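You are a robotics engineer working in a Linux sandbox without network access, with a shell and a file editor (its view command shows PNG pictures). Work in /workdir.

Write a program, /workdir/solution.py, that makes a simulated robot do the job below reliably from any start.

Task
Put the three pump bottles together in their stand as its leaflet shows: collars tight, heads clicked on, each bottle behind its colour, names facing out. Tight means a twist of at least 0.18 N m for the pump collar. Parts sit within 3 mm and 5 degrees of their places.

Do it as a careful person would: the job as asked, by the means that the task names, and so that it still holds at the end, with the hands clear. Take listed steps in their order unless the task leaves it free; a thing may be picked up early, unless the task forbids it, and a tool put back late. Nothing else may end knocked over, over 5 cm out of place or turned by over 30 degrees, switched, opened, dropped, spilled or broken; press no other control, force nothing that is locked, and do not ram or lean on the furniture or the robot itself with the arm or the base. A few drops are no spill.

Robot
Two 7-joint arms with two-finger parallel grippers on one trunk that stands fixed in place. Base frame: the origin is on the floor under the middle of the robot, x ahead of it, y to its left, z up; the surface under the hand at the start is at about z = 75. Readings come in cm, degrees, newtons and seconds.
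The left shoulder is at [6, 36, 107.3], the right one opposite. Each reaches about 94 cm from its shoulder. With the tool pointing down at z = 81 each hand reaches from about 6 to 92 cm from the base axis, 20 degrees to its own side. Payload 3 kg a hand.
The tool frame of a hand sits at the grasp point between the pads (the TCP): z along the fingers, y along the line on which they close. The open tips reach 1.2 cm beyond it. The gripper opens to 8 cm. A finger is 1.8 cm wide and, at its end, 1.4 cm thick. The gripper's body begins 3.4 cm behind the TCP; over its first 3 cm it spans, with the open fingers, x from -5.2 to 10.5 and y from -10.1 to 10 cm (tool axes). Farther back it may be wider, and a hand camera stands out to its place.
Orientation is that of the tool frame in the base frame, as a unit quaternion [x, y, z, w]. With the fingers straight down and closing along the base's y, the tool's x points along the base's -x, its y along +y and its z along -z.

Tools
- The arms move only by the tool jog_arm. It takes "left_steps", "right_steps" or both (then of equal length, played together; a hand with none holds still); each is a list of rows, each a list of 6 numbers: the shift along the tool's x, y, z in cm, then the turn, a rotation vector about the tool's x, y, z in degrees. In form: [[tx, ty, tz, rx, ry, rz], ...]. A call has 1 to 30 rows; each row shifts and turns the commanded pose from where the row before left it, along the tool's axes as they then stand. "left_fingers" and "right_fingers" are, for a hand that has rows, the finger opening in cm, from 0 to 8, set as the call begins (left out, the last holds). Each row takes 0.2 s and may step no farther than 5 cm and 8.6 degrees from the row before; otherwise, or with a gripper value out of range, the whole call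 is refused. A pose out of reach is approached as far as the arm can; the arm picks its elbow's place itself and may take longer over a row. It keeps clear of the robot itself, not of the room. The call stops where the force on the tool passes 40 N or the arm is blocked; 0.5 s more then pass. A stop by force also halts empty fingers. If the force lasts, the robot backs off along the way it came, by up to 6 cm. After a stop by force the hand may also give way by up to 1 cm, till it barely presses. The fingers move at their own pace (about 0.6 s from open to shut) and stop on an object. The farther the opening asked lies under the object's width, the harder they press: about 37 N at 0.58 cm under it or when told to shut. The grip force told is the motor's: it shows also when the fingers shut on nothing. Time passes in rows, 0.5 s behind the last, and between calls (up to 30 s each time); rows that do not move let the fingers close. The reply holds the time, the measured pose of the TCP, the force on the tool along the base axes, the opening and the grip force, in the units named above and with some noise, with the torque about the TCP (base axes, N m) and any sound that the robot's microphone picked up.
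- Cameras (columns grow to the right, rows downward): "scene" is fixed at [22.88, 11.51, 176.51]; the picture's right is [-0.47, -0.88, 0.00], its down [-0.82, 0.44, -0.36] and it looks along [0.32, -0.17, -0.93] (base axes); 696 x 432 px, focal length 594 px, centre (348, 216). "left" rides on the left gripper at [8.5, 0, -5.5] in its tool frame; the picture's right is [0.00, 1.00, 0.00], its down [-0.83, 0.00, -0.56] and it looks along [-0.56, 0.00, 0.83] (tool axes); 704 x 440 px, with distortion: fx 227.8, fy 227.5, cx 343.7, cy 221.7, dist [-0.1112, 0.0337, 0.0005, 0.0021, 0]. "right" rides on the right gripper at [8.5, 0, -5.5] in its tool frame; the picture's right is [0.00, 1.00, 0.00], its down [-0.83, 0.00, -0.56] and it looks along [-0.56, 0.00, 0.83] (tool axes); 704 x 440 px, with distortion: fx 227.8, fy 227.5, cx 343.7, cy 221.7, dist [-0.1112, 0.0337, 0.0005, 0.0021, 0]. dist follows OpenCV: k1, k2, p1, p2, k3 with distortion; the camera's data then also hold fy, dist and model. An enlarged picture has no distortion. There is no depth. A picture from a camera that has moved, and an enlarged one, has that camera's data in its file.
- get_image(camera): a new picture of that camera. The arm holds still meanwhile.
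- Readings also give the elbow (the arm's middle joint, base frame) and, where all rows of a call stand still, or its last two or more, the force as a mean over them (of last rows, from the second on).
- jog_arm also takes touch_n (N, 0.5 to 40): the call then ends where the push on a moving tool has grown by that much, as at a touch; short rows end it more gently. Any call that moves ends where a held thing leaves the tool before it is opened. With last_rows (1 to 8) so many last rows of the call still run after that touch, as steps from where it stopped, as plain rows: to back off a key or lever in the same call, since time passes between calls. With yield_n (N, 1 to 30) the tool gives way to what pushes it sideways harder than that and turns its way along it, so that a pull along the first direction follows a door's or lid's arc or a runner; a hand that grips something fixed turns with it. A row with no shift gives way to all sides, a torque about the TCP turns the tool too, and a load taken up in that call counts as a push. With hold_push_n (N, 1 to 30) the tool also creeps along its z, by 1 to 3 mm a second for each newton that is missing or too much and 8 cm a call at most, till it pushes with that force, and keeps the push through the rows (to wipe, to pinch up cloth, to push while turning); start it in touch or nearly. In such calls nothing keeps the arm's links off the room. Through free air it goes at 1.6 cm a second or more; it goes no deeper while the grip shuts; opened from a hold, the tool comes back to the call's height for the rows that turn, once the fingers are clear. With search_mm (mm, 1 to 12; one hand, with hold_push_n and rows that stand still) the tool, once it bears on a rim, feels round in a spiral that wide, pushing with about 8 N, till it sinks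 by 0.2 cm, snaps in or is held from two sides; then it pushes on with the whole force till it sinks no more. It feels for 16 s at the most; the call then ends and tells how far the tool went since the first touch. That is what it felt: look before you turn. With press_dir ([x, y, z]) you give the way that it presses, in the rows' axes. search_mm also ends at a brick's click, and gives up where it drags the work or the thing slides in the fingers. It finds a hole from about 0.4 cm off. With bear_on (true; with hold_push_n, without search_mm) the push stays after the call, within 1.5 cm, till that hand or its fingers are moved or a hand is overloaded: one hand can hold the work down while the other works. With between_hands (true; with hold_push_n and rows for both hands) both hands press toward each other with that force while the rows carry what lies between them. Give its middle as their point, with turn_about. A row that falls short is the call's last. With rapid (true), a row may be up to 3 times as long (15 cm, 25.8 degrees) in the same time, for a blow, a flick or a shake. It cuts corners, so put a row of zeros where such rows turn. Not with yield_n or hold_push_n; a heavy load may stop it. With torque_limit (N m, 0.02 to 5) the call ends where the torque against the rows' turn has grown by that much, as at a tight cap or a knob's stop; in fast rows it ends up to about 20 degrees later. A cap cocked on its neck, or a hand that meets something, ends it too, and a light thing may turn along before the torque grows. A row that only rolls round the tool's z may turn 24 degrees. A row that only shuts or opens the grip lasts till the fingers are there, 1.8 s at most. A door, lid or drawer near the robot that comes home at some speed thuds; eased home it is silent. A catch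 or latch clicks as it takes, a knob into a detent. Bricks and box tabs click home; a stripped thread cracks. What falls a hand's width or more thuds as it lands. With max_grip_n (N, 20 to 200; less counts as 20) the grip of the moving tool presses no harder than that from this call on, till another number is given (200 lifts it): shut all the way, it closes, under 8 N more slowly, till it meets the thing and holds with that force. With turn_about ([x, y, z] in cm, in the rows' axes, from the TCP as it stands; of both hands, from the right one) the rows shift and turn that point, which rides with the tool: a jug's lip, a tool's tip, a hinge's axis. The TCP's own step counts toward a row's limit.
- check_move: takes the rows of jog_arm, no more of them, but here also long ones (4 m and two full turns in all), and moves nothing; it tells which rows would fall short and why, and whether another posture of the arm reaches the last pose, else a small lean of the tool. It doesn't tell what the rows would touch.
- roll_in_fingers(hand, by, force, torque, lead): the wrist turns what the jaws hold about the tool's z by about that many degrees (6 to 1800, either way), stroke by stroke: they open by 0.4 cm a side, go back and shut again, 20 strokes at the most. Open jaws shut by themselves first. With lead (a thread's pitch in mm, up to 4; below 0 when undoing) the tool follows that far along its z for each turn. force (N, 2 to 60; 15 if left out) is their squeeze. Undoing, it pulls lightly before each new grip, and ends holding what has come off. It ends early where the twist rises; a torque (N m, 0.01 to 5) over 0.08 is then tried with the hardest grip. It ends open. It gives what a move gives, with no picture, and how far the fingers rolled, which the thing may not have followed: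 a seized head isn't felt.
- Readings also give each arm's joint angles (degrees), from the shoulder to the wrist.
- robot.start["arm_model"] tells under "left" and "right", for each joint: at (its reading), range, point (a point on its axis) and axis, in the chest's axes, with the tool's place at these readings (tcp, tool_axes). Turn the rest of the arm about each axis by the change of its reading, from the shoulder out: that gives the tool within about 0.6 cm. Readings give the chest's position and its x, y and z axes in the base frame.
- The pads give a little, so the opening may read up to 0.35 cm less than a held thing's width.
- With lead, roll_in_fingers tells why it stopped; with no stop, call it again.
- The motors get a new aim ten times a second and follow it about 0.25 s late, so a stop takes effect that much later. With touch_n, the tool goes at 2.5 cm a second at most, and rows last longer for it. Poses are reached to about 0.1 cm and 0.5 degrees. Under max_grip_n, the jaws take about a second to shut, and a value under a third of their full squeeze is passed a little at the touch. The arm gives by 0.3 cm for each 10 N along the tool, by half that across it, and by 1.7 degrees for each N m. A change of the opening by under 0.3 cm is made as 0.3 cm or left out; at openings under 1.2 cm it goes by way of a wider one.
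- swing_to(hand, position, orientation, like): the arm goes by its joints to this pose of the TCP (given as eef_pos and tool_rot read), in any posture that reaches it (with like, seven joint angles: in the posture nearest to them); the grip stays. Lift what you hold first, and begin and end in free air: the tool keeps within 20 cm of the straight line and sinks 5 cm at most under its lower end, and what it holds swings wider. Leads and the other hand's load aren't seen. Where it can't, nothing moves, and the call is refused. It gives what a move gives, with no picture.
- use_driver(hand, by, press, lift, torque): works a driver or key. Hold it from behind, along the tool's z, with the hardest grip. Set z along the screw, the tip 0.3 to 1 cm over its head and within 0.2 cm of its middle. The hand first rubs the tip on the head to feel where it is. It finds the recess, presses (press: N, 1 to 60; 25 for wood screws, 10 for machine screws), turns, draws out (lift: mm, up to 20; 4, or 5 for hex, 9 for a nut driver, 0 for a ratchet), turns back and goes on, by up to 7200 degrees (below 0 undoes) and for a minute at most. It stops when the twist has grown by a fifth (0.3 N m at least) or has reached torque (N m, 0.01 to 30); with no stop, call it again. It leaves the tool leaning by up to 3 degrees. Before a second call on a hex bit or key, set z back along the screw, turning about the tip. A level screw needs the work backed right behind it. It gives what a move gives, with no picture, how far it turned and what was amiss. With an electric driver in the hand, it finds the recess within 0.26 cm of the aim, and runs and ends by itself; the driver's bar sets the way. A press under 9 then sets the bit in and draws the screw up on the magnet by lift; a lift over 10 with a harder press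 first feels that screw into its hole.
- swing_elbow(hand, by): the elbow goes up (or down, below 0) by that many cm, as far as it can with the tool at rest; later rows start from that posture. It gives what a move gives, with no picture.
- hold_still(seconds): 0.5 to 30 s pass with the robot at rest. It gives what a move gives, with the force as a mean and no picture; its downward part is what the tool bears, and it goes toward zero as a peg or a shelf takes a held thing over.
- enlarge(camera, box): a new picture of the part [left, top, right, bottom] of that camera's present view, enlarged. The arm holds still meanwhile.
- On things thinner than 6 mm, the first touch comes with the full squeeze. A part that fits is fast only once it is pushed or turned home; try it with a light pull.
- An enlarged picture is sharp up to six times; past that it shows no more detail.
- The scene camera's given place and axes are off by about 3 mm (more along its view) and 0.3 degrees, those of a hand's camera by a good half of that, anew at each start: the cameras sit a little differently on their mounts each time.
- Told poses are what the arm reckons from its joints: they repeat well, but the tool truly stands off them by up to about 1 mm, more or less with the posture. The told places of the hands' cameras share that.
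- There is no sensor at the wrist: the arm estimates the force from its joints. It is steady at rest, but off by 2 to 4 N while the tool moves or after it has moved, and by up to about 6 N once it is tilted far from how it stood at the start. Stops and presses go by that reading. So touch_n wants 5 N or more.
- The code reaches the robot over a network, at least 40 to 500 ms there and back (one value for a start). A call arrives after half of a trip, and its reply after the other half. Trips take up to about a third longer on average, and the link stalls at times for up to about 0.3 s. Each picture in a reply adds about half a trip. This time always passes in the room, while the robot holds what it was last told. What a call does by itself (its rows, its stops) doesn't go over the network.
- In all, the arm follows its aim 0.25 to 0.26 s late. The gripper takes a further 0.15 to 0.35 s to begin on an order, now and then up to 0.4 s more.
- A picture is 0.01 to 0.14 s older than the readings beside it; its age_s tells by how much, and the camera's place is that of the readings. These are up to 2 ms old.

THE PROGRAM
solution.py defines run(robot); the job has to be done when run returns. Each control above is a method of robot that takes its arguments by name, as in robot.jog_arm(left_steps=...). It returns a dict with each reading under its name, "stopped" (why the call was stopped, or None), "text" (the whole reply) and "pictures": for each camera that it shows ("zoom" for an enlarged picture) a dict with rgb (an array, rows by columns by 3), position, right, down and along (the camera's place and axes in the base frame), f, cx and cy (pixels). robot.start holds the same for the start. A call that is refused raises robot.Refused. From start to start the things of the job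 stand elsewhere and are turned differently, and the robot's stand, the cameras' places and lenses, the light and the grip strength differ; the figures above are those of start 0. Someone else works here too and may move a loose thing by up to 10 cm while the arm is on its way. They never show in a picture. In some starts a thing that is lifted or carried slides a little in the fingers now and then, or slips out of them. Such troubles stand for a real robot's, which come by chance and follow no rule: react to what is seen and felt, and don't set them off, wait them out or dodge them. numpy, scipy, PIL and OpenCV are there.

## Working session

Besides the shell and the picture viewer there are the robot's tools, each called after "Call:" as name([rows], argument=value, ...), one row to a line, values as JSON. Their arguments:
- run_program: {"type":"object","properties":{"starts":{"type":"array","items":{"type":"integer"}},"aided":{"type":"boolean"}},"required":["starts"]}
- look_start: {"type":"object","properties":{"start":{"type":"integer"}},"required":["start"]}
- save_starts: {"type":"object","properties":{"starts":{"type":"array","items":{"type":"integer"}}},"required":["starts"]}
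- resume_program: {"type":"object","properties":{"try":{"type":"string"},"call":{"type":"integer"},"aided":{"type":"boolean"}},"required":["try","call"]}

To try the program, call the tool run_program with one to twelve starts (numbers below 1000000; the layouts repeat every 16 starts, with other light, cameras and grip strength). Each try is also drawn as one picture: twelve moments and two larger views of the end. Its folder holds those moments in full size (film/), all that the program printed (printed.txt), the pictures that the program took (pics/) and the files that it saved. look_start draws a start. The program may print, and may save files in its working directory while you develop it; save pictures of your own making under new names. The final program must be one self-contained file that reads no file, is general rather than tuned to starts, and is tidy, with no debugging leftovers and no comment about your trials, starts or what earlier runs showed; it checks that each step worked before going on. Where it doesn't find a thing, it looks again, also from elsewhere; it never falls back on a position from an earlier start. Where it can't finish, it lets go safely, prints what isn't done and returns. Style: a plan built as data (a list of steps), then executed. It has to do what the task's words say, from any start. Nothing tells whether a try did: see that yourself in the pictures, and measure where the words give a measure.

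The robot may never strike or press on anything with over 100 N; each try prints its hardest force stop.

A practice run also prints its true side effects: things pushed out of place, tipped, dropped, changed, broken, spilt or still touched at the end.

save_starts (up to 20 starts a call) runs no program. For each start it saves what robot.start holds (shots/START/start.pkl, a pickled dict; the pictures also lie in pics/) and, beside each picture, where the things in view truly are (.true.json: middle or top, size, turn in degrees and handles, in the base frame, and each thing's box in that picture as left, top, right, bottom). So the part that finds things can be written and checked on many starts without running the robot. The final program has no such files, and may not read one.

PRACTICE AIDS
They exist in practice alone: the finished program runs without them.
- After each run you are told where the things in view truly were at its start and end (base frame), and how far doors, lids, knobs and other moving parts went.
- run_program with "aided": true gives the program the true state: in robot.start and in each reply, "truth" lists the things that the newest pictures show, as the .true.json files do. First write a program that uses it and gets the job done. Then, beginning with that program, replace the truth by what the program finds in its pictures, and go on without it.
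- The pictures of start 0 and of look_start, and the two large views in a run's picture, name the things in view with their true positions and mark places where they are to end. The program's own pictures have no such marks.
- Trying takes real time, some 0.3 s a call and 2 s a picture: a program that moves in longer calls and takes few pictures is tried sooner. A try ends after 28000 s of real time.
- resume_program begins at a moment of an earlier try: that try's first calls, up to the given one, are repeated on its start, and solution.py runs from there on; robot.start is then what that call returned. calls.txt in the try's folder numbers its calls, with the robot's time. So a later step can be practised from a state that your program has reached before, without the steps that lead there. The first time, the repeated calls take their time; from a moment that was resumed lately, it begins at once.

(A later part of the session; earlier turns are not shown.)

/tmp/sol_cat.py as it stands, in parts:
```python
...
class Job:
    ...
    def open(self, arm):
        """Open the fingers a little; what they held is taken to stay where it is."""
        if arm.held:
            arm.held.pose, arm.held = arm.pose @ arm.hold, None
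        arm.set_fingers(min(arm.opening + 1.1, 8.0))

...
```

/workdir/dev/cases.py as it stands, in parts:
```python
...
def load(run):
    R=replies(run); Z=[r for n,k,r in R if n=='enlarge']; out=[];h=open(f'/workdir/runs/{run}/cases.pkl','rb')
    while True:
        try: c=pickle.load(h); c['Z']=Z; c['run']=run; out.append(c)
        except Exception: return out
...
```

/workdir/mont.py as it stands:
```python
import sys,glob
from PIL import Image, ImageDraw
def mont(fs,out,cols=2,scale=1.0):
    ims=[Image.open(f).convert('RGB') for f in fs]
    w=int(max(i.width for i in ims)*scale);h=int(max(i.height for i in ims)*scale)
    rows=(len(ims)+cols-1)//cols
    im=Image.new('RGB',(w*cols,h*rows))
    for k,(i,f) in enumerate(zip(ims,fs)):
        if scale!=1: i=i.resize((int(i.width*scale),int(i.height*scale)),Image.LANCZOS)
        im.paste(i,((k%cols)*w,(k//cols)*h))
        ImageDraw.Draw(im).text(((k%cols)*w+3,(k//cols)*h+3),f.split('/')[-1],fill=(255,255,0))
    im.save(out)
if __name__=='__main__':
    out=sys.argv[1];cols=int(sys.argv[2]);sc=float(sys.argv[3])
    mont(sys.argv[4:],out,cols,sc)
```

```bash
cd /workdir && for s in 92 95; do echo == $s; awk '/STEP put in the drip tray/{f=1} f' runs/025_start$s/log.txt | grep -E "hold|inserted|TROUBLE|CHECK|STEP|stop|gripped|transfer" | cut -c1-220 | head -34; done
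```

```text
== 92
[1012 p176 1424s] STEP put in the drip tray
[1013 p176 1424s] transfer drip tray <[39.17 -7.76 76.24] yaw 167.0 lean 0.0> right cost 0.00 open 1.80 height 0.00
[1030 p178 1446s] gripped drip tray 0.22 [ 0.8 -0.5 -2.5]
[1044 p182 1464s] hold drip tray kept [-0.2   0.01  0.1 ] 0.59 slid [-0.24  0.02  0.16] 0.43 [0.96 0.96] [vs truth [ 0.09  0.27 -0.14] yaw 0 tilt 1]
[1047 p182 1470s] stop right stopped in row 6 (right hand): the force on the tool changed by as much as was asked; the  [ 52.09 -12.61  81.08] for [ 52.11 -12.59  80.24] [ 1.3 -0.4  2.5]
[1047 p182 1470s] inserted drip tray height 0.67 end 0.00 [ 1.3 -0.4  2.5] [vs truth [ 0.03  0.31 -0.11] yaw 0 tilt 0]
[1057 p186 1478s] hold drip tray kept [-0.04  0.02  0.03] 0.19 slid [-0.09  0.03  0.08] 0.43 [0.96 0.97] [vs truth [ 0.1   0.27 -0.13] yaw 0 tilt 0]
[1061 p186 1486s] stop right stopped in row 7 (right hand): the force on the tool changed by as much as was asked; the  [ 52.13 -12.55  81.07] for [ 52.14 -12.58  80.36] [ 0.1 -0.4  1.4]
[1061 p186 1486s] inserted drip tray height 0.57 end 0.00 [ 0.1 -0.4  1.4] [vs truth [ 0.09  0.26 -0.19] yaw 0 tilt 0]
[1071 p190 1493s] hold drip tray kept [-0.01 -0.01  0.03] 0.30 slid [-0.04  0.    0.06] 0.46 [0.97 0.97] [vs truth [ 0.07  0.36 -0.28] yaw 0 tilt 0]
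[1076 p190 1502s] stop right stopped in row 6 (right hand): the force on the tool changed by as much as was asked; the  [ 52.04 -12.76  81.1 ] for [ 52.07 -12.79  80.33] [0.6 0.3 0.7]
[1076 p190 1502s] inserted drip tray height 0.64 end 0.00 [0.6 0.3 0.7] [vs truth [ 0.11  0.37 -0.16] yaw 0 tilt 0]
[1086 p194 1509s] hold drip tray kept [-0.04  0.01  0.01] 0.10 slid [-0.07 -0.    0.02] 0.47 [0.96 0.93] [vs truth [ 0.06  0.35 -0.26] yaw 0 tilt 0]
[1089 p194 1516s] stop right stopped in row 7 (right hand): the force on the tool changed by as much as was asked; the  [ 52.11 -12.43  81.08] for [ 52.09 -12.41  80.4 ] [ 0.2 -0.8  0.9]
[1089 p194 1516s] inserted drip tray height 0.54 end 0.00 [ 0.2 -0.8  0.9] [vs truth [ 0.05  0.29 -0.25] yaw 0 tilt 1]
[1099 p198 1524s] hold drip tray kept [-0.    0.    0.02] 0.20 slid [-0.03  0.    0.  ] 0.43 [0.95 0.95] [vs truth [ 0.04  0.33 -0.26] yaw 0 tilt 1]
[1102 p198 1531s] stop right stopped in row 8 (right hand): the force on the tool changed by as much as was asked; the  [ 52.22 -12.56  81.03] for [ 52.24 -12.58  80.41] [0.1 0.7 0.7]
[1102 p198 1531s] inserted drip tray height 0.45 end 0.00 [0.1 0.7 0.7] [vs truth [ 0.08  0.35 -0.06] yaw 0 tilt 2]
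[1112 p202 1538s] hold drip tray kept [-0.21  0.    0.08] 1.25 slid [-0.23  0.    0.09] 1.18 [0.93 0.93] [vs truth [ 0.11  0.31 -0.26] yaw 0 tilt 2]
[1115 p202 1545s] stop right stopped in row 8 (right hand): the force on the tool changed by as much as was asked; the  [ 51.97 -12.57  81.06] for [ 51.92 -12.6   80.48] [-0.3 -1.   2.3]
[1115 p202 1545s] inserted drip tray height 0.49 end 0.00 [-0.3 -1.   2.3] [vs truth [ 0.06  0.36 -0.29] yaw 0 tilt 0]
[1116 p202 1547s] TROUBLE put in the drip tray the drip tray would not go in
[1116 p202 1547s] STEP put in the drip tray
[1122 p203 1560s] hold drip tray kept [0.05 0.05 0.01] 0.97 slid [-0.31  0.05  0.27] 3.59 [0.96 1.  ] [vs truth [-0.21 -0.18 -0.33] yaw 167 tilt 1]
[1150 p211 1602s] transfer drip tray <[39.36 -7.73 76.09] yaw 167.0 lean 0.0> right cost 0.00 open 1.80 height 0.00
[1160 p213 1616s] stop right stopped in row 5 (right hand): the force on the tool changed by as much as was asked; the  [42.89  0.54 78.66] for [42.83  0.5  78.57] [ 0.3 -1.5 -0.4]
[1166 p213 1622s] gripped drip tray 0.26 [-0.3 -0.5 -0.8]
[1180 p217 1641s] hold drip tray kept [-0.06  0.03  0.06] 0.36 slid [-0.07  0.04  0.16] 0.43 [0.96 0.96] [vs truth [ 0.13  0.19 -0.18] yaw -1 tilt 0]
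[1187 p217 1652s] stop right stopped in row 7 (right hand): the force on the tool changed by as much as was asked; the  [ 52.15 -12.56  80.94] for [ 52.12 -12.6   80.22] [0.8 0.1 1.9]
[1187 p217 1652s] inserted drip tray height 0.62 end 0.00 [0.8 0.1 1.9] [vs truth [ 0.11  0.18 -0.16] yaw 0 tilt 1]
[1197 p221 1660s] hold drip tray kept [-0.02 -0.01  0.03] 0.33 slid [-0.05  0.01  0.04] 0.37 [0.97 0.97] [vs truth [ 0.1   0.22 -0.23] yaw 0 tilt 1]
[1204 p221 1672s] inserted drip tray height -0.11 end 0.00 [-0.4 -0.5  0.9] [vs truth [ 0.13  0.24 -0.23] yaw 0 tilt 0]
[1213 p223 1681s] CHECK put in the drip tray <[ 0.06 -0.01 -0.21] yaw -0.1 lean 0.8> spin -0.10
[1213 p223 1681s] STEP put in the name strip
== 95
[1091 p178 1580s] STEP put in the drip tray
[1110 p180 1610s] gripped drip tray 0.24 [-1.4  0.5  0.2]
[1115 p181 1615s] hold drip tray kept [-0.19  0.02  0.12] 1.62 slid [-0.27  0.01  0.17] 0.96 [0.79 0.81] [vs truth [ 0.2  -0.04 -0.03] yaw 0 tilt 1]
[1120 p181 1622s] transfer drip tray <[41.91 -3.99 76.24] yaw 0.2 lean 0.0> right cost 0.00 open 1.80 height 0.00
[1137 p183 1644s] gripped drip tray 0.24 [ 0.3 -0.6 -1.9]
[1138 p183 1645s] stop right stopped in row 3 (right hand): the held thing left the tool; the commanded pose is now the [ 43.1  -12.6   81.25] for [ 43.04 -12.58  81.27] [-0.2  1.8 -1. ]
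[1138 p183 1645s] TROUBLE put in the drip tray the right arm stopped: stopped in row 3 (right hand): the held thing left the tool; the commanded pose is now the measured one
[1138 p183 1645s] STEP put in the drip tray
[1159 p191 1681s] transfer drip tray <[41.64 -4.   76.18] yaw -0.5 lean 0.0> right cost 0.00 open 1.80 height 0.00
[1171 p193 1696s] gripped drip tray 0.24 [ 1.4  1.1 -0.7]
[1183 p197 1713s] hold drip tray kept [-0.28  0.01  0.12] 1.28 slid [-0.31 -0.01  0.42] 0.97 [0.98 0.98] [vs truth [ 0.12 -0.12 -0.03] yaw 180 tilt 1]
[1186 p197 1720s] stop right stopped in row 6 (right hand): the force on the tool changed by as much as was asked; the  [52.21  4.7  81.18] for [52.18  4.65 80.34] [-0.6  1.3 -0.7]
[1186 p197 1720s] inserted drip tray height 0.69 end 0.00 [-0.6  1.3 -0.7] [vs truth [ 0.15 -0.01  0.02] yaw 180 tilt 1]
[1196 p201 1728s] hold drip tray kept [-0.07 -0.01  0.05] 0.38 slid [-0.12 -0.02  0.08] 0.55 [0.96 0.96] [vs truth [ 0.06 -0.05 -0.05] yaw 180 tilt 1]
[1201 p201 1737s] stop right stopped in row 6 (right hand): the force on the tool changed by as much as was asked; the  [52.11  4.63 81.18] for [52.15  4.64 80.37] [-4.4  0.5  0.6]
[1201 p201 1737s] inserted drip tray height 0.69 end 0.00 [-4.4  0.5  0.6] [vs truth [ 0.06 -0.1  -0.02] yaw 180 tilt 0]
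[1211 p205 1744s] hold drip tray kept [-0.03  0.01  0.03] 0.17 slid [-0.02  0.    0.11] 0.20 [0.94 0.94] [vs truth [ 0.05 -0.1  -0.14] yaw 180 tilt 0]
[1217 p205 1754s] stop right stopped in row 6 (right hand): the force on the tool changed by as much as was asked; the  [52.12  4.85 81.17] for [52.15  4.83 80.36] [-4.7  0.   1.6]
[1217 p205 1754s] inserted drip tray height 0.64 end 0.00 [-4.7  0.   1.6] [vs truth [ 0.05 -0.08 -0.2 ] yaw 180 tilt 0]
[1227 p209 1762s] hold drip tray kept [0.01 0.   0.02] 0.32 slid [ 0.01 -0.01  0.12] 0.33 [0.96 0.95] [vs truth [ 0.15 -0.13 -0.1 ] yaw 180 tilt 0]
[1230 p209 1768s] stop right stopped in row 6 (right hand): the force on the tool changed by as much as was asked; the  [52.12  4.49 81.2 ] for [52.13  4.5  80.36] [-2.2 -0.1  0.1]
[1230 p209 1768s] inserted drip tray height 0.72 end 0.00 [-2.2 -0.1  0.1] [vs truth [ 0.13 -0.05 -0.16] yaw 180 tilt 0]
[1240 p213 1776s] hold drip tray kept [ 0.   -0.    0.01] 0.14 slid [ 0.06 -0.    0.2 ] 0.30 [0.95 0.96] [vs truth [ 0.13 -0.14 -0.14] yaw 180 tilt 1]
[1244 p213 1784s] stop right stopped in row 6 (right hand): the force on the tool changed by as much as was asked; the  [51.94  4.69 81.17] for [51.98  4.68 80.46] [-1.9  1.   0.9]
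[1244 p213 1784s] inserted drip tray height 0.61 end 0.00 [-1.9  1.   0.9] [vs truth [ 0.07 -0.15 -0.2 ] yaw 180 tilt 0]
[1254 p217 1791s] hold drip tray kept [-0.   -0.    0.02] 0.10 slid [0.01 0.   0.07] 0.10 [0.95 0.96] [vs truth [ 0.12 -0.17 -0.19] yaw 180 tilt 1]
[1261 p217 1804s] stop right stopped in row 10 (right hand): the force on the tool changed by as much as was asked; the [52.31  4.75 80.9 ] for [52.29  4.68 80.52] [-2.3 -0.5  2.1]
[1261 p217 1804s] inserted drip tray height 0.21 end 0.00 [-2.3 -0.5  2.1] [vs truth [ 0.14 -0.09 -0.38] yaw 180 tilt 5]
[1270 p219 1813s] CHECK put in the drip tray <[0.32 0.01 0.14] yaw 179.7 lean 8.1> spin -0.26
[1270 p219 1813s] TROUBLE put in the drip tray the drip tray does not sit in its place
[1270 p219 1813s] STEP put in the drip tray
[1307 p235 1896s] transfer drip tray <[29.6  41.63 75.01] yaw 0.1 lean 0.0> left cost 0.00 open 1.80 height 0.00
[1315 p237 1906s] TROUBLE put in the drip tray the drip tray is not where it was
[1315 p237 1906s] STEP put in the drip tray
```

```bash
cd /workdir && cat dev/rec.py; ls runs/025_start92 | head -30; ls runs/025_start92 | wc -l
```

```text
# ---- development harness (not part of the final program)
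import pickle as _pickle, sys as _sys, time as _time, traceback as _tb
class _Rec:
    def __init__(s,robot):
        s._r=robot; s.start=robot.start; s.Refused=robot.Refused; s._f=open('replies.pkl','wb'); s.n=0; s.truth=robot.start.get('truth'); s._dump('start',{},robot.start)
    def _dump(s,name,kw,r):
        q=dict(r); q['pictures']={k:{a:b for a,b in v.items() if a!='rgb'} for k,v in r.get('pictures',{}).items()}
        _pickle.dump((name,kw,q),s._f); s._f.flush()
    def __getattr__(s,name):
        def call(**kw):
            r=getattr(s._r,name)(**kw); s.n+=1; s._dump(name,kw,r); _STATE['n']=s.n; _STATE['t']=r.get('time_s',_STATE['t'])
            if r.get('truth') is not None: _STATE['truth']=r['truth']
            if name=='enlarge': _STATE['pic']+=1
            return r
        return call
_STATE=dict(n=0,t=0,truth=[],pic=0)
_LOG=None
def trace(*a):
    global _LOG
    if _LOG is None: _LOG=open('log.txt','w',buffering=1)
    np.set_printoptions(precision=2,suppress=True,linewidth=200,legacy='1.25')
    print(f"[{_STATE['n']} p{_STATE['pic']} {_STATE['t']:.0f}s]",*[f'{x:.2f}' if isinstance(x,float) else (f'<{x.p} yaw {x.yaw:.1f} lean {x.lean:.1f}>' if isinstance(x,Pose) else x) for x in a],file=_LOG)
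_run=run
def run(robot):
    t=_time.process_time()
    try: _run(_Rec(robot))
    except Exception:
        trace(_tb.format_exc()); raise
    trace('cpu',_time.process_time()-t)
_NAMES={'amber bottle':'refill bottle','cream bottle':'refill bottle','blue bottle':'refill bottle','drip tray':'drip tray','name strip':'name strip'}
def compare(kind,pose):
    c=pose(kind.shape.middle); tt=[t for t in _STATE['truth'] or [] if t['name']==_NAMES.get(kind.name,'pump '+kind.name)]
    if not tt: return ''
    t=min(tt,key=lambda t:np.linalg.norm(c-t['centre'])); e=c-t['centre']
    return f"[vs truth {e.round(2)} yaw {t['yaw']+90:.0f} tilt {t['tilt']}]" if np.linalg.norm(e)<3 else ''
def sketch(views,items,label):
    ims=[]
    for v in views[-2:]:
        im=np.clip(v.rgb[...,::-1]*min(2.5,130/v.rgb.mean()),0,255).astype(np.uint8).copy()
        for shape,pose in items:
            e=edges_of(shape,pose,v,9)
            for p,o in zip(e.pixels,e.outline): cv2.circle(im,tuple((p*16).round().astype(int)),22,(0,0,255) if o else (0,255,0),-1,cv2.LINE_AA,4)
        ims.append(cv2.resize(im,(704,440)))
    _STATE['k']=_STATE.get('k',0)+1
    cv2.imwrite(f"k{_STATE['k']:03d}_p{_STATE['pic']}_{label.replace(' ','_')}.jpg",np.hstack(ims),[1,80])
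_view_init=View.__init__
def _vi(s,picture,camera,screens=()):
    _view_init(s,picture,camera,screens); s.index=picture.get('index',_STATE['pic'])
View.__init__=_vi
def _shape_id(sh):
    for k,v in globals().items():
        if v is sh and k.isupper(): return k
    for k,v in enumerate(FIXTURES):
        if v is sh: return f'FIXTURES[{k}]'
    return f'fingers_at({2*sh.solids[0].points[:,1].min():.1f})'
def _P(p): return None if p is None else (p.p.copy(),p.R.copy())
def _B(bs): return [(_shape_id(s),_P(p)) for s,p in bs]
def _V(vs): return [dict(index=v.index,camera=_P(v.camera),screens=_B(v.screens)) for v in vs]
_CASES=[]
def _case(**k):
    if not _CASES: _CASES.append(open('cases.pkl','wb'))
    k['truth']=_STATE['truth']; k['n']=_STATE['n']; _pickle.dump(k,_CASES[0]); _CASES[0].flush()
_relocate=Job.relocate
def _rl(s,thing,views,**kw):
    _case(what='relocate',kind=thing.kind.name,pose=_P(thing.pose),views=_V(views),others=_B(s.bench.bodies([thing])+s.bench.fixtures()),kw=kw,caller=_sys._getframe(1).f_code.co_name)
    return _relocate(s,thing,views,**kw)
Job.relocate=_rl
_refit=Job.refit_hold
def _rf(s,arm,view,**k):
    _case(what='hold',kind=arm.held.kind.name,hold=_P(arm.hold),nominal=_P(s.way_back.grasp.hold),tool=_P(arm.pose),mount=_P(arm.mount),views=_V(view),opening=arm.opening,own=True)
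    return _refit(s,arm,view,**k)
Job.refit_hold=_rf
_SF=[]
def _state(job,tag):
    b=job.bench
    if not _SF: _SF.append(open('states.pkl','wb'))
    _pickle.dump(dict(tag=tag,n=_STATE['n'],board=_P(b.board),things=[_P(t.pose) for t in b.things],placed={PLAN.index(k):b.things.index(t) for k,t in b.placed.items()},
        arms=[(_P(a.aim),a.opening,a.joints) for a in job.arms]),_SF[0]); _SF[0].flush()
_do=Job.do
def _do2(s,step):
    _state(s,('do',PLAN.index(step)))
    try: return _do(s,step)
    except Trouble as t:
        _state(s,('trouble',PLAN.index(step),str(t))); raise
Job.do=_do2
calls.txt
cases.pkl
film
film.png
k001_p14_spring.jpg
k002_p15_held_spring.jpg
k003_p17_amber_bottle.jpg
k004_p21_held_amber_bottle.jpg
k005_p21_stand.jpg
k006_p23_stand.jpg
k007_p23_amber_bottle.jpg
k008_p25_cream_bottle.jpg
k009_p29_held_cream_bottle.jpg
k010_p29_stand.jpg
k011_p31_stand.jpg
k012_p31_cream_bottle.jpg
k013_p33_blue_bottle.jpg
k014_p37_held_blue_bottle.jpg
k015_p37_stand.jpg
k016_p39_stand.jpg
k017_p39_blue_bottle.jpg
k018_p41_chamber.jpg
k019_p45_held_chamber.jpg
k020_p45_amber_bottle.jpg
k021_p47_amber_bottle.jpg
k022_p47_chamber.jpg
k023_p48_chamber.jpg
k024_p50_chamber.jpg
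k025_p54_held_chamber.jpg
k026_p54_cream_bottle.jpg
140
```

```bash
cd /workdir && ls runs/025_start92 | grep -E "^k" | tail -42 | tr '\n' ' '; python3 mont.py v/a.png 1 1.0 runs/025_start92/k*_p178_drip_tray.jpg runs/025_start92/k*_p182_held_drip_tray.jpg runs/025_start92/k*_p182_stand.jpg
```

```text
k089_p158_collar.jpg k090_p160_collar.jpg k091_p160_head.jpg k092_p162_head.jpg k093_p166_held_head.jpg k094_p166_piston.jpg k095_p166_collar.jpg k096_p168_collar.jpg k097_p168_head.jpg k098_p170_head.jpg k099_p174_held_head.jpg k100_p174_piston.jpg k101_p174_collar.jpg k102_p176_collar.jpg k103_p176_collar.jpg k104_p176_head.jpg k105_p178_drip_tray.jpg k106_p182_held_drip_tray.jpg k107_p182_stand.jpg k108_p186_held_drip_tray.jpg k109_p186_stand.jpg k110_p190_held_drip_tray.jpg k111_p190_stand.jpg k112_p194_held_drip_tray.jpg k113_p194_stand.jpg k114_p198_held_drip_tray.jpg k115_p198_stand.jpg k116_p202_held_drip_tray.jpg k117_p202_stand.jpg k118_p203_held_drip_tray.jpg k119_p213_drip_tray.jpg k120_p217_held_drip_tray.jpg k121_p217_stand.jpg k122_p221_held_drip_tray.jpg k123_p221_stand.jpg k124_p223_stand.jpg k125_p223_drip_tray.jpg k126_p226_name_strip.jpg k127_p230_held_name_strip.jpg k128_p230_stand.jpg k129_p232_stand.jpg k130_p233_name_strip.jpg 
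```

View /workdir/v/a.png

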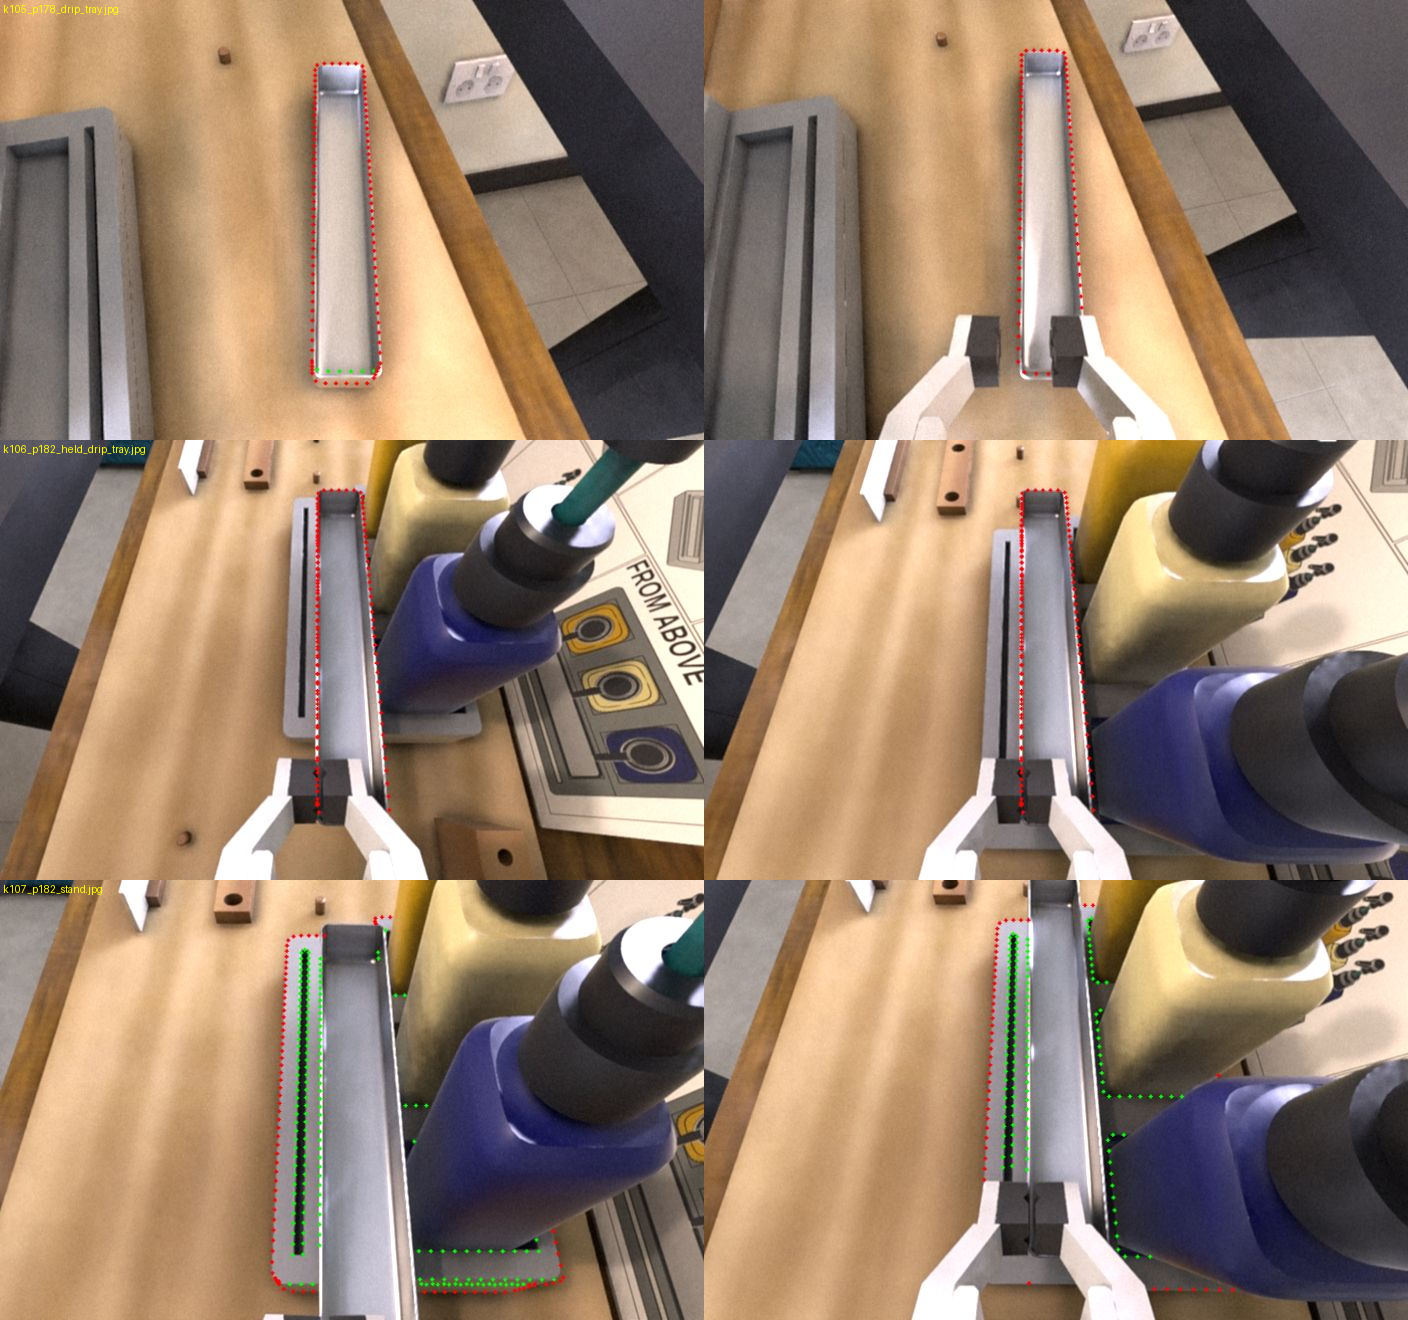

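```bash
cd /workdir && cat dev/cases.py; python3 - <<'E'
import json,glob
f=sorted(glob.glob('/workdir/shots/0/*.true.json')+glob.glob('/workdir/shots/0/pics/*.true.json'))
for g in f:
    for t in json.load(open(g)) if isinstance(json.load(open(g)),list) else json.load(open(g)).get('things',[]):
        if t['name'] in('drip tray','name strip') or 'stand' in t['name']: print(t)
E
for r in runs/02[2-5]_*; do echo -n "$(basename $r): tray "; grep "inserted drip tray" $r/log.txt | sed -E 's/.*height (-?[0-9.]+) .*/\1/' | head -10 | tr '\n' ' '; echo -n " | strip "; grep "inserted name strip" $r/log.txt | sed -E 's/.*height (-?[0-9.]+) .*/\1/' | head -10| tr '\n' ' '; echo; done
```

```text
from scene import *
def load(run):
    R=replies(run); Z=[r for n,k,r in R if n=='enlarge']; out=[];h=open(f'/workdir/runs/{run}/cases.pkl','rb')
    while True:
        try: c=pickle.load(h); c['Z']=Z; c['run']=run; out.append(c)
        except Exception: return out
def bodies(L): return [(eval(n,vars(S)),P(p)) for n,p in L]
def views(c): return [S.View(loaded(c['Z'][v['index']-1]),P(v['camera']),bodies(v['screens'])) for v in c['views']]
KINDS={k.name:k for k in S.KIT}
_N={'amber bottle':'refill bottle','cream bottle':'refill bottle','blue bottle':'refill bottle','drip tray':'drip tray','name strip':'name strip'}
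def true_of(c,pose):
    kind=KINDS[c['kind']]; m=pose(kind.shape.middle); tt=[t for t in c['truth'] or [] if t['name']==_N.get(kind.name,'pump '+kind.name)]
    if not tt: return None
    t=min(tt,key=lambda t:np.linalg.norm(m-t['centre'])); return t if np.linalg.norm(m-t['centre'])<1.5 else None
{'name': 'drip tray', 'centre': [46.5, -10.5, 77.0], 'size': [19.0, 2.8, 1.7], 'yaw': -54.0, 'tilt': 0, 'foot_top_z': [76.2, 77.9], 'box': [8, -21, 130, 130]}
{'name': 'name strip', 'centre': [43.5, 16.0, 77.6], 'size': [20.0, 0.4, 2.8], 'yaw': -90.0, 'tilt': 0, 'foot_top_z': [76.2, 79.0], 'box': [188, 34, 364, 47]}
{'name': 'drip tray', 'centre': [46.5, -10.5, 77.0], 'size': [19.0, 2.8, 1.7], 'yaw': -54.0, 'tilt': 0, 'foot_top_z': [76.2, 77.9], 'box': [378, 2, 519, 119]}
{'name': 'name strip', 'centre': [43.5, 16.0, 77.6], 'size': [20.0, 0.4, 2.8], 'yaw': -90.0, 'tilt': 0, 'foot_top_z': [76.2, 79.0], 'box': [562, -9, 826, 45]}
{'name': 'drip tray', 'centre': [46.5, -10.5, 77.0], 'size': [19.0, 2.8, 1.7], 'yaw': -54.0, 'tilt': 0, 'foot_top_z': [76.2, 77.9], 'box': [365, 204, 424, 305]}
{'name': 'name strip', 'centre': [43.5, 16.0, 77.6], 'size': [20.0, 0.4, 2.8], 'yaw': -90.0, 'tilt': 0, 'foot_top_z': [76.2, 79.0], 'box': [208, 309, 320, 372]}
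022_start32: tray  | strip 
022_start33: tray  | strip 
022_start34: tray  | strip 
022_start36: tray  | strip 
022_start37: tray  | strip 
022_start39: tray  | strip 
022_start40: tray  | strip 
022_start42: tray  | strip 
023_start48: tray  | strip 
023_start49: tray  | strip 
023_start50: tray  | strip 
023_start51: tray  | strip 
023_start52: tray  | strip 
023_start53: tray  | strip 
023_start54: tray  | strip 
023_start55: tray  | strip 
023_start56: tray  | strip 
023_start57: tray  | strip 
023_start58: tray  | strip 
023_start59: tray  | strip 
024_start65: tray  | strip 
024_start70: tray  | strip 
024_start72: tray -0.03  | strip -0.02 
024_start73: tray 0.67 -0.13  | strip 0.09 
024_start76: tray  | strip 
024_start79: tray -0.03  | strip -0.04 
025_start81: tray -0.06  | strip -0.01 
025_start84: tray -0.02  | strip 
025_start86: tray -0.02  | strip 0.41 0.35 0.40 0.35 0.82 0.43 0.40 0.40 0.46 0.38 
025_start88: tray 0.06  | strip 0.91 0.84 0.93 0.84 0.90 0.83 0.04 
025_start92: tray 0.67 0.57 0.64 0.54 0.45 0.49 0.62 -0.11  | strip 0.04 
025_start95: tray 0.69 0.69 0.64 0.72 0.61 0.21  | strip 
```

```bash
cd /workdir && ls runs | tr '\n' ' '; echo; grep -l "inserted drip" runs/*/log.txt runs/*/printed.txt 2>/dev/null | tr '\n' ' '; for s in 86 88 84; do echo; echo == $s; awk '/STEP put in the drip tray/{f=1} f' runs/025_start$s/log.txt | grep -E "hold|inserted|TROUBLE|CHECK|STEP|gripped|transfer|relocated" | cut -c1-200 | head -24; done
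```

```text
002_start4 003_start8 004_start0 005_start0 006_start8 007_start8 008_start2 009_start2 010_start2 011_start2 012_start2 013_start8 014_start2 015_start2 016_start2 017_start0 018_start16 018_start17 018_start19 018_start21 018_start22 018_start23 018_start25 018_start26 018_start28 018_start29 018_start30 018_start31 019_start32 019_start34 020_start32 020_start34 021_start32 021_start33 021_start34 021_start36 022_start32 022_start33 022_start34 022_start36 022_start37 022_start39 022_start40 022_start42 023_start48 023_start49 023_start50 023_start51 023_start52 023_start53 023_start54 023_start55 023_start56 023_start57 023_start58 023_start59 024_start65 024_start70 024_start72 024_start73 024_start76 024_start79 025_start81 025_start84 025_start86 025_start88 025_start92 025_start95 
runs/024_start72/log.txt runs/024_start73/log.txt runs/024_start79/log.txt runs/025_start81/log.txt runs/025_start84/log.txt runs/025_start86/log.txt runs/025_start88/log.txt runs/025_start92/log.txt runs/025_start95/log.txt 
== 86
[1107 p174 1515s] STEP put in the drip tray
[1108 p174 1515s] transfer drip tray <[55.77  1.04 76.22] yaw -0.1 lean 0.0> right cost 0.00 open 1.80 height 0.00
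[1117 p176 1526s] relocated drip tray <[55.95  1.06 76.28] yaw -0.2 lean 0.5> moved [0.18 0.01 0.06] 0 0.99 [vs truth [-0.05 -0.04  0.13] yaw 0 tilt 0]
[1125 p176 1536s] gripped drip tray 0.23 [ 2.3 -1.2  1.5]
[1137 p180 1544s] hold drip tray kept [-0.3  -0.04  0.17] 1.30 slid [-0.33 -0.01  0.56] 0.82 [0.98 0.96] [vs truth [-0.02 -0.06  0.  ] yaw 0 tilt 2]
[1137 p180 1544s] relocated stand <[73.72  1.12 76.26] yaw -0.1 lean 0.4> moved [0.03 0.15 0.1 ] 0 0.92 
[1140 p180 1551s] inserted drip tray height -0.02 end 0.00 [ 0.6 -1.7  2.5] [vs truth [ 0.02  0.01 -0.45] yaw 0 tilt 3]
[1149 p182 1560s] relocated stand <[73.68  1.17 76.2 ] yaw -0.0 lean 0.4> moved [-0.04  0.04 -0.05] 0 0.92 
[1149 p182 1560s] relocated drip tray <[68.46  1.45 77.72] yaw -0.1 lean 0.9> moved [ 0.07  0.28 -0.04] 0.75 0.94 [vs truth [ 0.06  0.34 -0.53] yaw 0 tilt 2]
[1149 p182 1560s] CHECK put in the drip tray <[ 0.07  0.28 -0.04] yaw -0.1 lean 0.9> spin -0.11
[1149 p182 1560s] STEP put in the name strip
[1156 p183 1572s] transfer name strip <[53.4  26.04 76.52] yaw 0.0 lean 0.0> left cost 0.00 open 2.00 height 0.00
[1163 p185 1580s] relocated name strip <[53.52 25.9  76.3 ] yaw 0.0 lean 0.1> moved [ 0.13 -0.13 -0.22] 0 1.00 [vs truth [ 0.02 -0.1   0.1 ] yaw 0 tilt 0]
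[1171 p185 1589s] gripped name strip 0.31 [ 1.3 -0.8 -0.9]
[1182 p189 1597s] hold name strip kept [-0.    0.    0.02] 0.03 slid [-0.    0.    0.02] 0.04 [1. 1.] [vs truth [ 0.02 -0.05  0.08] yaw 0 tilt 1]
[1182 p189 1597s] relocated stand <[73.72  0.85 76.29] yaw -0.1 lean 0.3> moved [ 0.04 -0.32  0.09] 0 0.95 
[1186 p189 1605s] inserted name strip height 0.41 end 0.00 [0.7 0.4 1.2] [vs truth [-0.05 -0.03 -0.02] yaw 0 tilt 1]
[1196 p193 1611s] hold name strip kept [ 0.03  0.01 -0.  ] 0.19 slid [-0.2   0.    0.12] 1.31 [0.99 0.99] [vs truth [-0.01 -0.08  0.1 ] yaw 0 tilt 1]
[1196 p193 1611s] relocated stand <[73.71  0.86 76.27] yaw -0.1 lean 0.2> moved [-0.01  0.01 -0.02] 0 0.95 
[1203 p193 1623s] inserted name strip height 0.35 end 0.00 [ 1.8 -0.4  2.4] [vs truth [ 0.05 -0.11  0.02] yaw 0 tilt 0]
[1213 p197 1629s] hold name strip kept [-0.02 -0.    0.01] 0.15 slid [-0.21 -0.    0.1 ] 1.17 [0.99 0.99] [vs truth [-0.02 -0.1   0.03] yaw 0 tilt 0]
[1213 p197 1629s] relocated stand <[73.7   0.84 76.28] yaw -0.1 lean 0.2> moved [-0.01 -0.01  0.01] 0 0.94 
[1218 p197 1638s] inserted name strip height 0.40 end 0.00 [ 1.4 -1.3  2.8] [vs truth [-0.03 -0.12  0.08] yaw 0 tilt 1]
[1228 p201 1645s] hold name strip kept [-0.01  0.01  0.01] 0.08 slid [-0.01  0.    0.01] 0.11 [0.99 0.99] [vs truth [-0.01 -0.11  0.07] yaw 0 tilt 0]

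== 88
[1067 p173 1481s] STEP put in the drip tray
[1068 p173 1481s] transfer drip tray <[ 56.26 -12.95  76.26] yaw 3.9 lean 0.0> right cost 0.00 open 1.80 height 0.00
[1077 p175 1493s] relocated drip tray <[ 56.3  -13.03  76.3 ] yaw 3.8 lean 0.6> moved [ 0.04 -0.08  0.05] 0 0.98 [vs truth [-0.   -0.02  0.15] yaw 4 tilt 0]
[1085 p175 1502s] gripped drip tray 0.23 [-0.6 -2.   0.6]
[1095 p179 1510s] hold drip tray kept [-0.15 -0.07  0.09] 0.98 slid [-0.12 -0.02  0.27] 0.90 [0.98 0.97] [vs truth [ 0.   -0.02  0.  ] yaw 0 tilt 1]
[1095 p179 1510s] relocated stand <[68.79 -8.92 76.26] yaw -0.2 lean 0.5> moved [0.01 0.06 0.08] 0 0.95 
[1101 p179 1521s] inserted drip tray height 0.06 end 0.00 [ 0.4 -1.9  0.8] [vs truth [0.06 0.04 0.03] yaw 0 tilt 0]
[1110 p181 1529s] relocated stand <[68.78 -8.86 76.2 ] yaw -0.2 lean 0.5> moved [-0.01  0.06 -0.06] 0 0.97 
[1110 p181 1529s] relocated drip tray <[63.48 -8.89 77.8 ] yaw -0.2 lean 0.2> moved [-0.01 -0.04  0.05] 0.75 0.99 [vs truth [0.08 0.02 0.05] yaw 0 tilt 0]
[1110 p181 1529s] CHECK put in the drip tray <[-0.01 -0.04  0.05] yaw -0.1 lean 0.6> spin -0.05
[1110 p181 1529s] STEP put in the name strip
[1117 p182 1543s] transfer name strip <[48.39 15.98 76.39] yaw 0.2 lean 0.0> left cost 0.00 open 2.00 height 0.00
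[1124 p184 1551s] relocated name strip <[48.56 15.39 76.33] yaw 0.1 lean 0.1> moved [ 0.17 -0.59 -0.06] 0 0.95 [vs truth [ 0.06 -0.61  0.13] yaw 0 tilt 0]
[1132 p184 1561s] gripped name strip 0.32 [-1.4  0.6  0.7]
[1143 p188 1569s] hold name strip kept [-0.15  0.02  0.06] 0.94 slid [-0.19  0.    0.05] 1.04 [0.99 0.99] [vs truth [ 0.04 -0.57 -0.11] yaw 0 tilt 0]
[1143 p188 1569s] relocated stand <[68.76 -9.08 76.28] yaw 0.0 lean 0.0> moved [-0.01 -0.22  0.09] 0 0.95 
[1150 p188 1580s] inserted name strip height 0.91 end 0.00 [-3.2 -0.2  1.7] [vs truth [ 0.05 -0.53 -0.01] yaw 0 tilt 1]
[1160 p192 1586s] hold name strip kept [-0.07 -0.02  0.02] 0.43 slid [-0.72 -0.    0.15] 4.39 [1.   0.99] [vs truth [ 0.07 -0.51 -0.08] yaw 0 tilt 1]
[1160 p192 1586s] relocated stand <[68.75 -9.08 76.31] yaw 0.1 lean 0.1> moved [-0.01 -0.    0.03] 0 0.96 
[1163 p192 1592s] inserted name strip height 0.84 end 0.00 [-2.  -1.2 -0.4] [vs truth [-0.   -0.58  0.05] yaw 1 tilt 1]
[1173 p196 1599s] hold name strip kept [-0.07 -0.01  0.02] 0.40 slid [-0.72 -0.    0.14] 4.22 [1.   0.99] [vs truth [ 0.02 -0.5  -0.04] yaw 0 tilt 1]
[1173 p196 1599s] relocated stand <[68.74 -9.1  76.28] yaw -0.1 lean 0.2> moved [-0.01 -0.02 -0.04] 0 0.96 
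[1176 p196 1605s] inserted name strip height 0.93 end 0.00 [-2.9  1.6  0.3] [vs truth [ 0.08 -0.52 -0.02] yaw 0 tilt 1]
[1186 p200 1612s] hold name strip kept [-0.04  0.02  0.02] 0.29 slid [-0.25  0.    0.03] 1.56 [1.   0.99] [vs truth [ 0.04 -0.53 -0.02] yaw 0 tilt 1]

== 84
[1128 p192 1463s] STEP put in the drip tray
[1129 p192 1463s] transfer drip tray <[ 49.99 -19.33  76.18] yaw -1.2 lean 0.0> right cost 0.00 open 1.80 height 0.00
[1138 p194 1474s] relocated drip tray <[ 50.22 -19.24  76.23] yaw -1.2 lean 0.4> moved [0.24 0.08 0.05] 0 0.99 [vs truth [0.02 0.06 0.08] yaw -1 tilt 0]
[1143 p194 1480s] gripped drip tray 0.23 [-1.6  3.5 -3.6]
[1155 p198 1488s] hold drip tray kept [-0.13 -0.03  0.11] 0.85 slid [-0.18 -0.    0.34] 0.63 [0.99 0.98] [vs truth [ 0.    0.1  -0.05] yaw 0 tilt 1]
[1155 p198 1488s] relocated stand <[ 73.76 -13.85  76.22] yaw -0.0 lean 0.4> moved [0.1  0.13 0.08] 0 0.94 
[1159 p198 1496s] inserted drip tray height -0.02 end 0.00 [-2.2  3.1 -1.7] [vs truth [ 0.09  0.06 -0.09] yaw 0 tilt 1]
[1168 p200 1504s] relocated stand <[ 73.77 -13.85  76.19] yaw -0.1 lean 0.5> moved [ 0.01 -0.   -0.03] 0 0.96 
[1168 p200 1504s] relocated drip tray <[ 68.51 -13.67  77.5 ] yaw 0.1 lean 0.9> moved [ 0.04  0.18 -0.25] 0.75 0.99 [vs truth [ 0.11  0.22 -0.25] yaw 0 tilt 0]
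[1168 p200 1504s] CHECK put in the drip tray <[ 0.04  0.18 -0.25] yaw 0.1 lean 0.9> spin 0.15
[1168 p200 1504s] TROUBLE put in the drip tray the drip tray does not sit in its place
[1168 p200 1504s] STEP put in the drip tray
[1187 p208 1529s] transfer drip tray <[44.79 30.23 75.02] yaw -0.3 lean 0.0> left cost 0.00 open 1.80 height 0.00
[1195 p210 1549s] relocated drip tray <[44.34 30.57 75.  ] yaw -0.1 lean 0.3> moved [-0.45  0.34 -0.02] 0 0.47 
[1195 p210 1549s] relocated drip tray <[43.95 30.59 74.87] yaw -0.3 lean 0.3> moved [-0.84  0.36 -0.15] 0.30 0.66 
[1199 p210 1554s] gripped drip tray 0.00 [0.4 0.3 1.1]
[1199 p210 1554s] TROUBLE put in the drip tray the fingers did not get the drip tray
[1199 p210 1554s] STEP put in the drip tray
[1237 p226 1628s] transfer drip tray <[ 44.6  -73.67  75.06] yaw 0.0 lean 0.0> right cost 0.00 open 1.80 height 0.00
[1239 p226 1632s] TROUBLE put in the drip tray the right arm stopped: stopped in row 10 (right hand): the arm was blocked (hand on something outside); the commanded pose is now the measured one
[1239 p226 1632s] STEP put in the drip tray
[1274 p242 1680s] transfer drip tray <[ 44.57 -73.67  75.03] yaw -0.1 lean 0.0> right cost 0.00 open 1.80 height 0.00
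[1276 p242 1689s] TROUBLE put in the drip tray the right arm stopped: stopped in row 4 (right hand): the force on the tool passed its limit at 73 N (the readings are from after the stop); the commande
[1276 p242 1689s] STEP put in the drip tray
```

```bash
cd /workdir && ls runs/025_start84/film | head -20; grep -n -E "^\[12(3[7-9]|7[4-6]) " runs/025_start84/log.txt | cut -c1-260; grep -n -E "force on the tool passed|blocked" runs/025_start95/log.txt runs/025_start86/log.txt | cut -c1-260
```

```text
00_0s.png
01_76s.png
02_124s.png
03_180s.png
04_280s.png
05_431s.png
06_661s.png
07_893s.png
08_1108s.png
09_1315s.png
10_1628s.png
11_1970s.png
632:[1237 p226 1628s] transfer drip tray <[ 44.6  -73.67  75.06] yaw 0.0 lean 0.0> right cost 0.00 open 1.80 height 0.00
633:[1238 p226 1628s] route right [[38.3, -82.4, 82.6], [38.3, -82.4, 81.2]] -90
634:[1239 p226 1632s] stop right stopped in row 10 (right hand): the arm was blocked (hand on something outside); the comma [ 40.92 -65.78  96.12] for [ 38.27 -82.4   82.63] [ 0.  -0.5 -3.1]
635:[1239 p226 1632s] TROUBLE put in the drip tray the right arm stopped: stopped in row 10 (right hand): the arm was blocked (hand on something outside); the commanded pose is now the measured one
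636:[1239 p226 1632s] STEP put in the drip tray
637:[1239 p226 1632s] route right [[69.9, -19.0, 104.2]] 0
656:[1274 p242 1680s] transfer drip tray <[ 44.57 -73.67  75.03] yaw -0.1 lean 0.0> right cost 0.00 open 1.80 height 0.00
657:[1275 p242 1680s] route right [[38.2, -82.4, 82.6], [38.2, -82.4, 81.2]] -90
658:[1276 p242 1689s] stop right stopped in row 4 (right hand): the force on the tool passed its limit at 73 N (the reading [ 54.26 -65.39  98.87] for [ 38.22 -82.39  82.59] [-0.9  2.3 -2.4]
659:[1276 p242 1689s] TROUBLE put in the drip tray the right arm stopped: stopped in row 4 (right hand): the force on the tool passed its limit at 73 N (the readings are from after the stop); the commanded pose is now the measured one
660:[1276 p242 1689s] STEP put in the drip tray
661:[1276 p242 1689s] route right [[69.9, -19.0, 104.2]] 0
runs/025_start95/log.txt:702:[1398 p271 2070s] stop right stopped in row 7 (right hand): the force on the tool passed its limit at 69 N (the reading [ 38.9  -60.   101.79] for [ 31.03 -78.69  82.85] [-1.9  1.4  0.9]
runs/025_start95/log.txt:703:[1398 p271 2070s] TROUBLE put in the drip tray the right arm stopped: stopped in row 7 (right hand): the force on the tool passed its limit at 69 N (the readings are from after the stop); the commanded pose is now the measured one
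runs/025_start95/log.txt:727:[1435 p287 2135s] stop right stopped in row 4 (right hand): the arm was blocked (hand on something outside); the comman [ 41.79 -55.92  99.53] for [ 30.95 -78.51  82.92] [-1.1  0.5 -1.4]
runs/025_start95/log.txt:728:[1435 p287 2135s] TROUBLE put in the drip tray the right arm stopped: stopped in row 4 (right hand): the arm was blocked (hand on something outside); the commanded pose is now the measured one
runs/025_start95/log.txt:751:[1472 p303 2200s] stop right stopped in row 4 (right hand): the arm was blocked; the commanded pose is now the measured [ 41.78 -56.01  99.87] for [ 30.99 -78.65  82.98] [-1.5  1.2 -1.1]
runs/025_start95/log.txt:752:[1472 p303 2200s] TROUBLE put in the drip tray the right arm stopped: stopped in row 4 (right hand): the arm was blocked; the commanded pose is now the measured one
runs/025_start95/log.txt:775:[1509 p319 2264s] stop right stopped in row 4 (right hand): the arm was blocked (hand on something outside); the comman [ 41.76 -55.86  99.82] for [ 31.06 -78.66  83.01] [-1.5  0.3  0.6]
runs/025_start95/log.txt:776:[1509 p319 2264s] TROUBLE put in the drip tray the right arm stopped: stopped in row 4 (right hand): the arm was blocked (hand on something outside); the commanded pose is now the measured one
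runs/025_start86/log.txt:697:[1418 p246 1858s] stop left stopped in row 4 (left hand): the force on the tool passed its limit at 40 N (the readings [53.51 35.13 79.68] for [53.46 35.18 79.56] [0.7 0.1 0.1]
```

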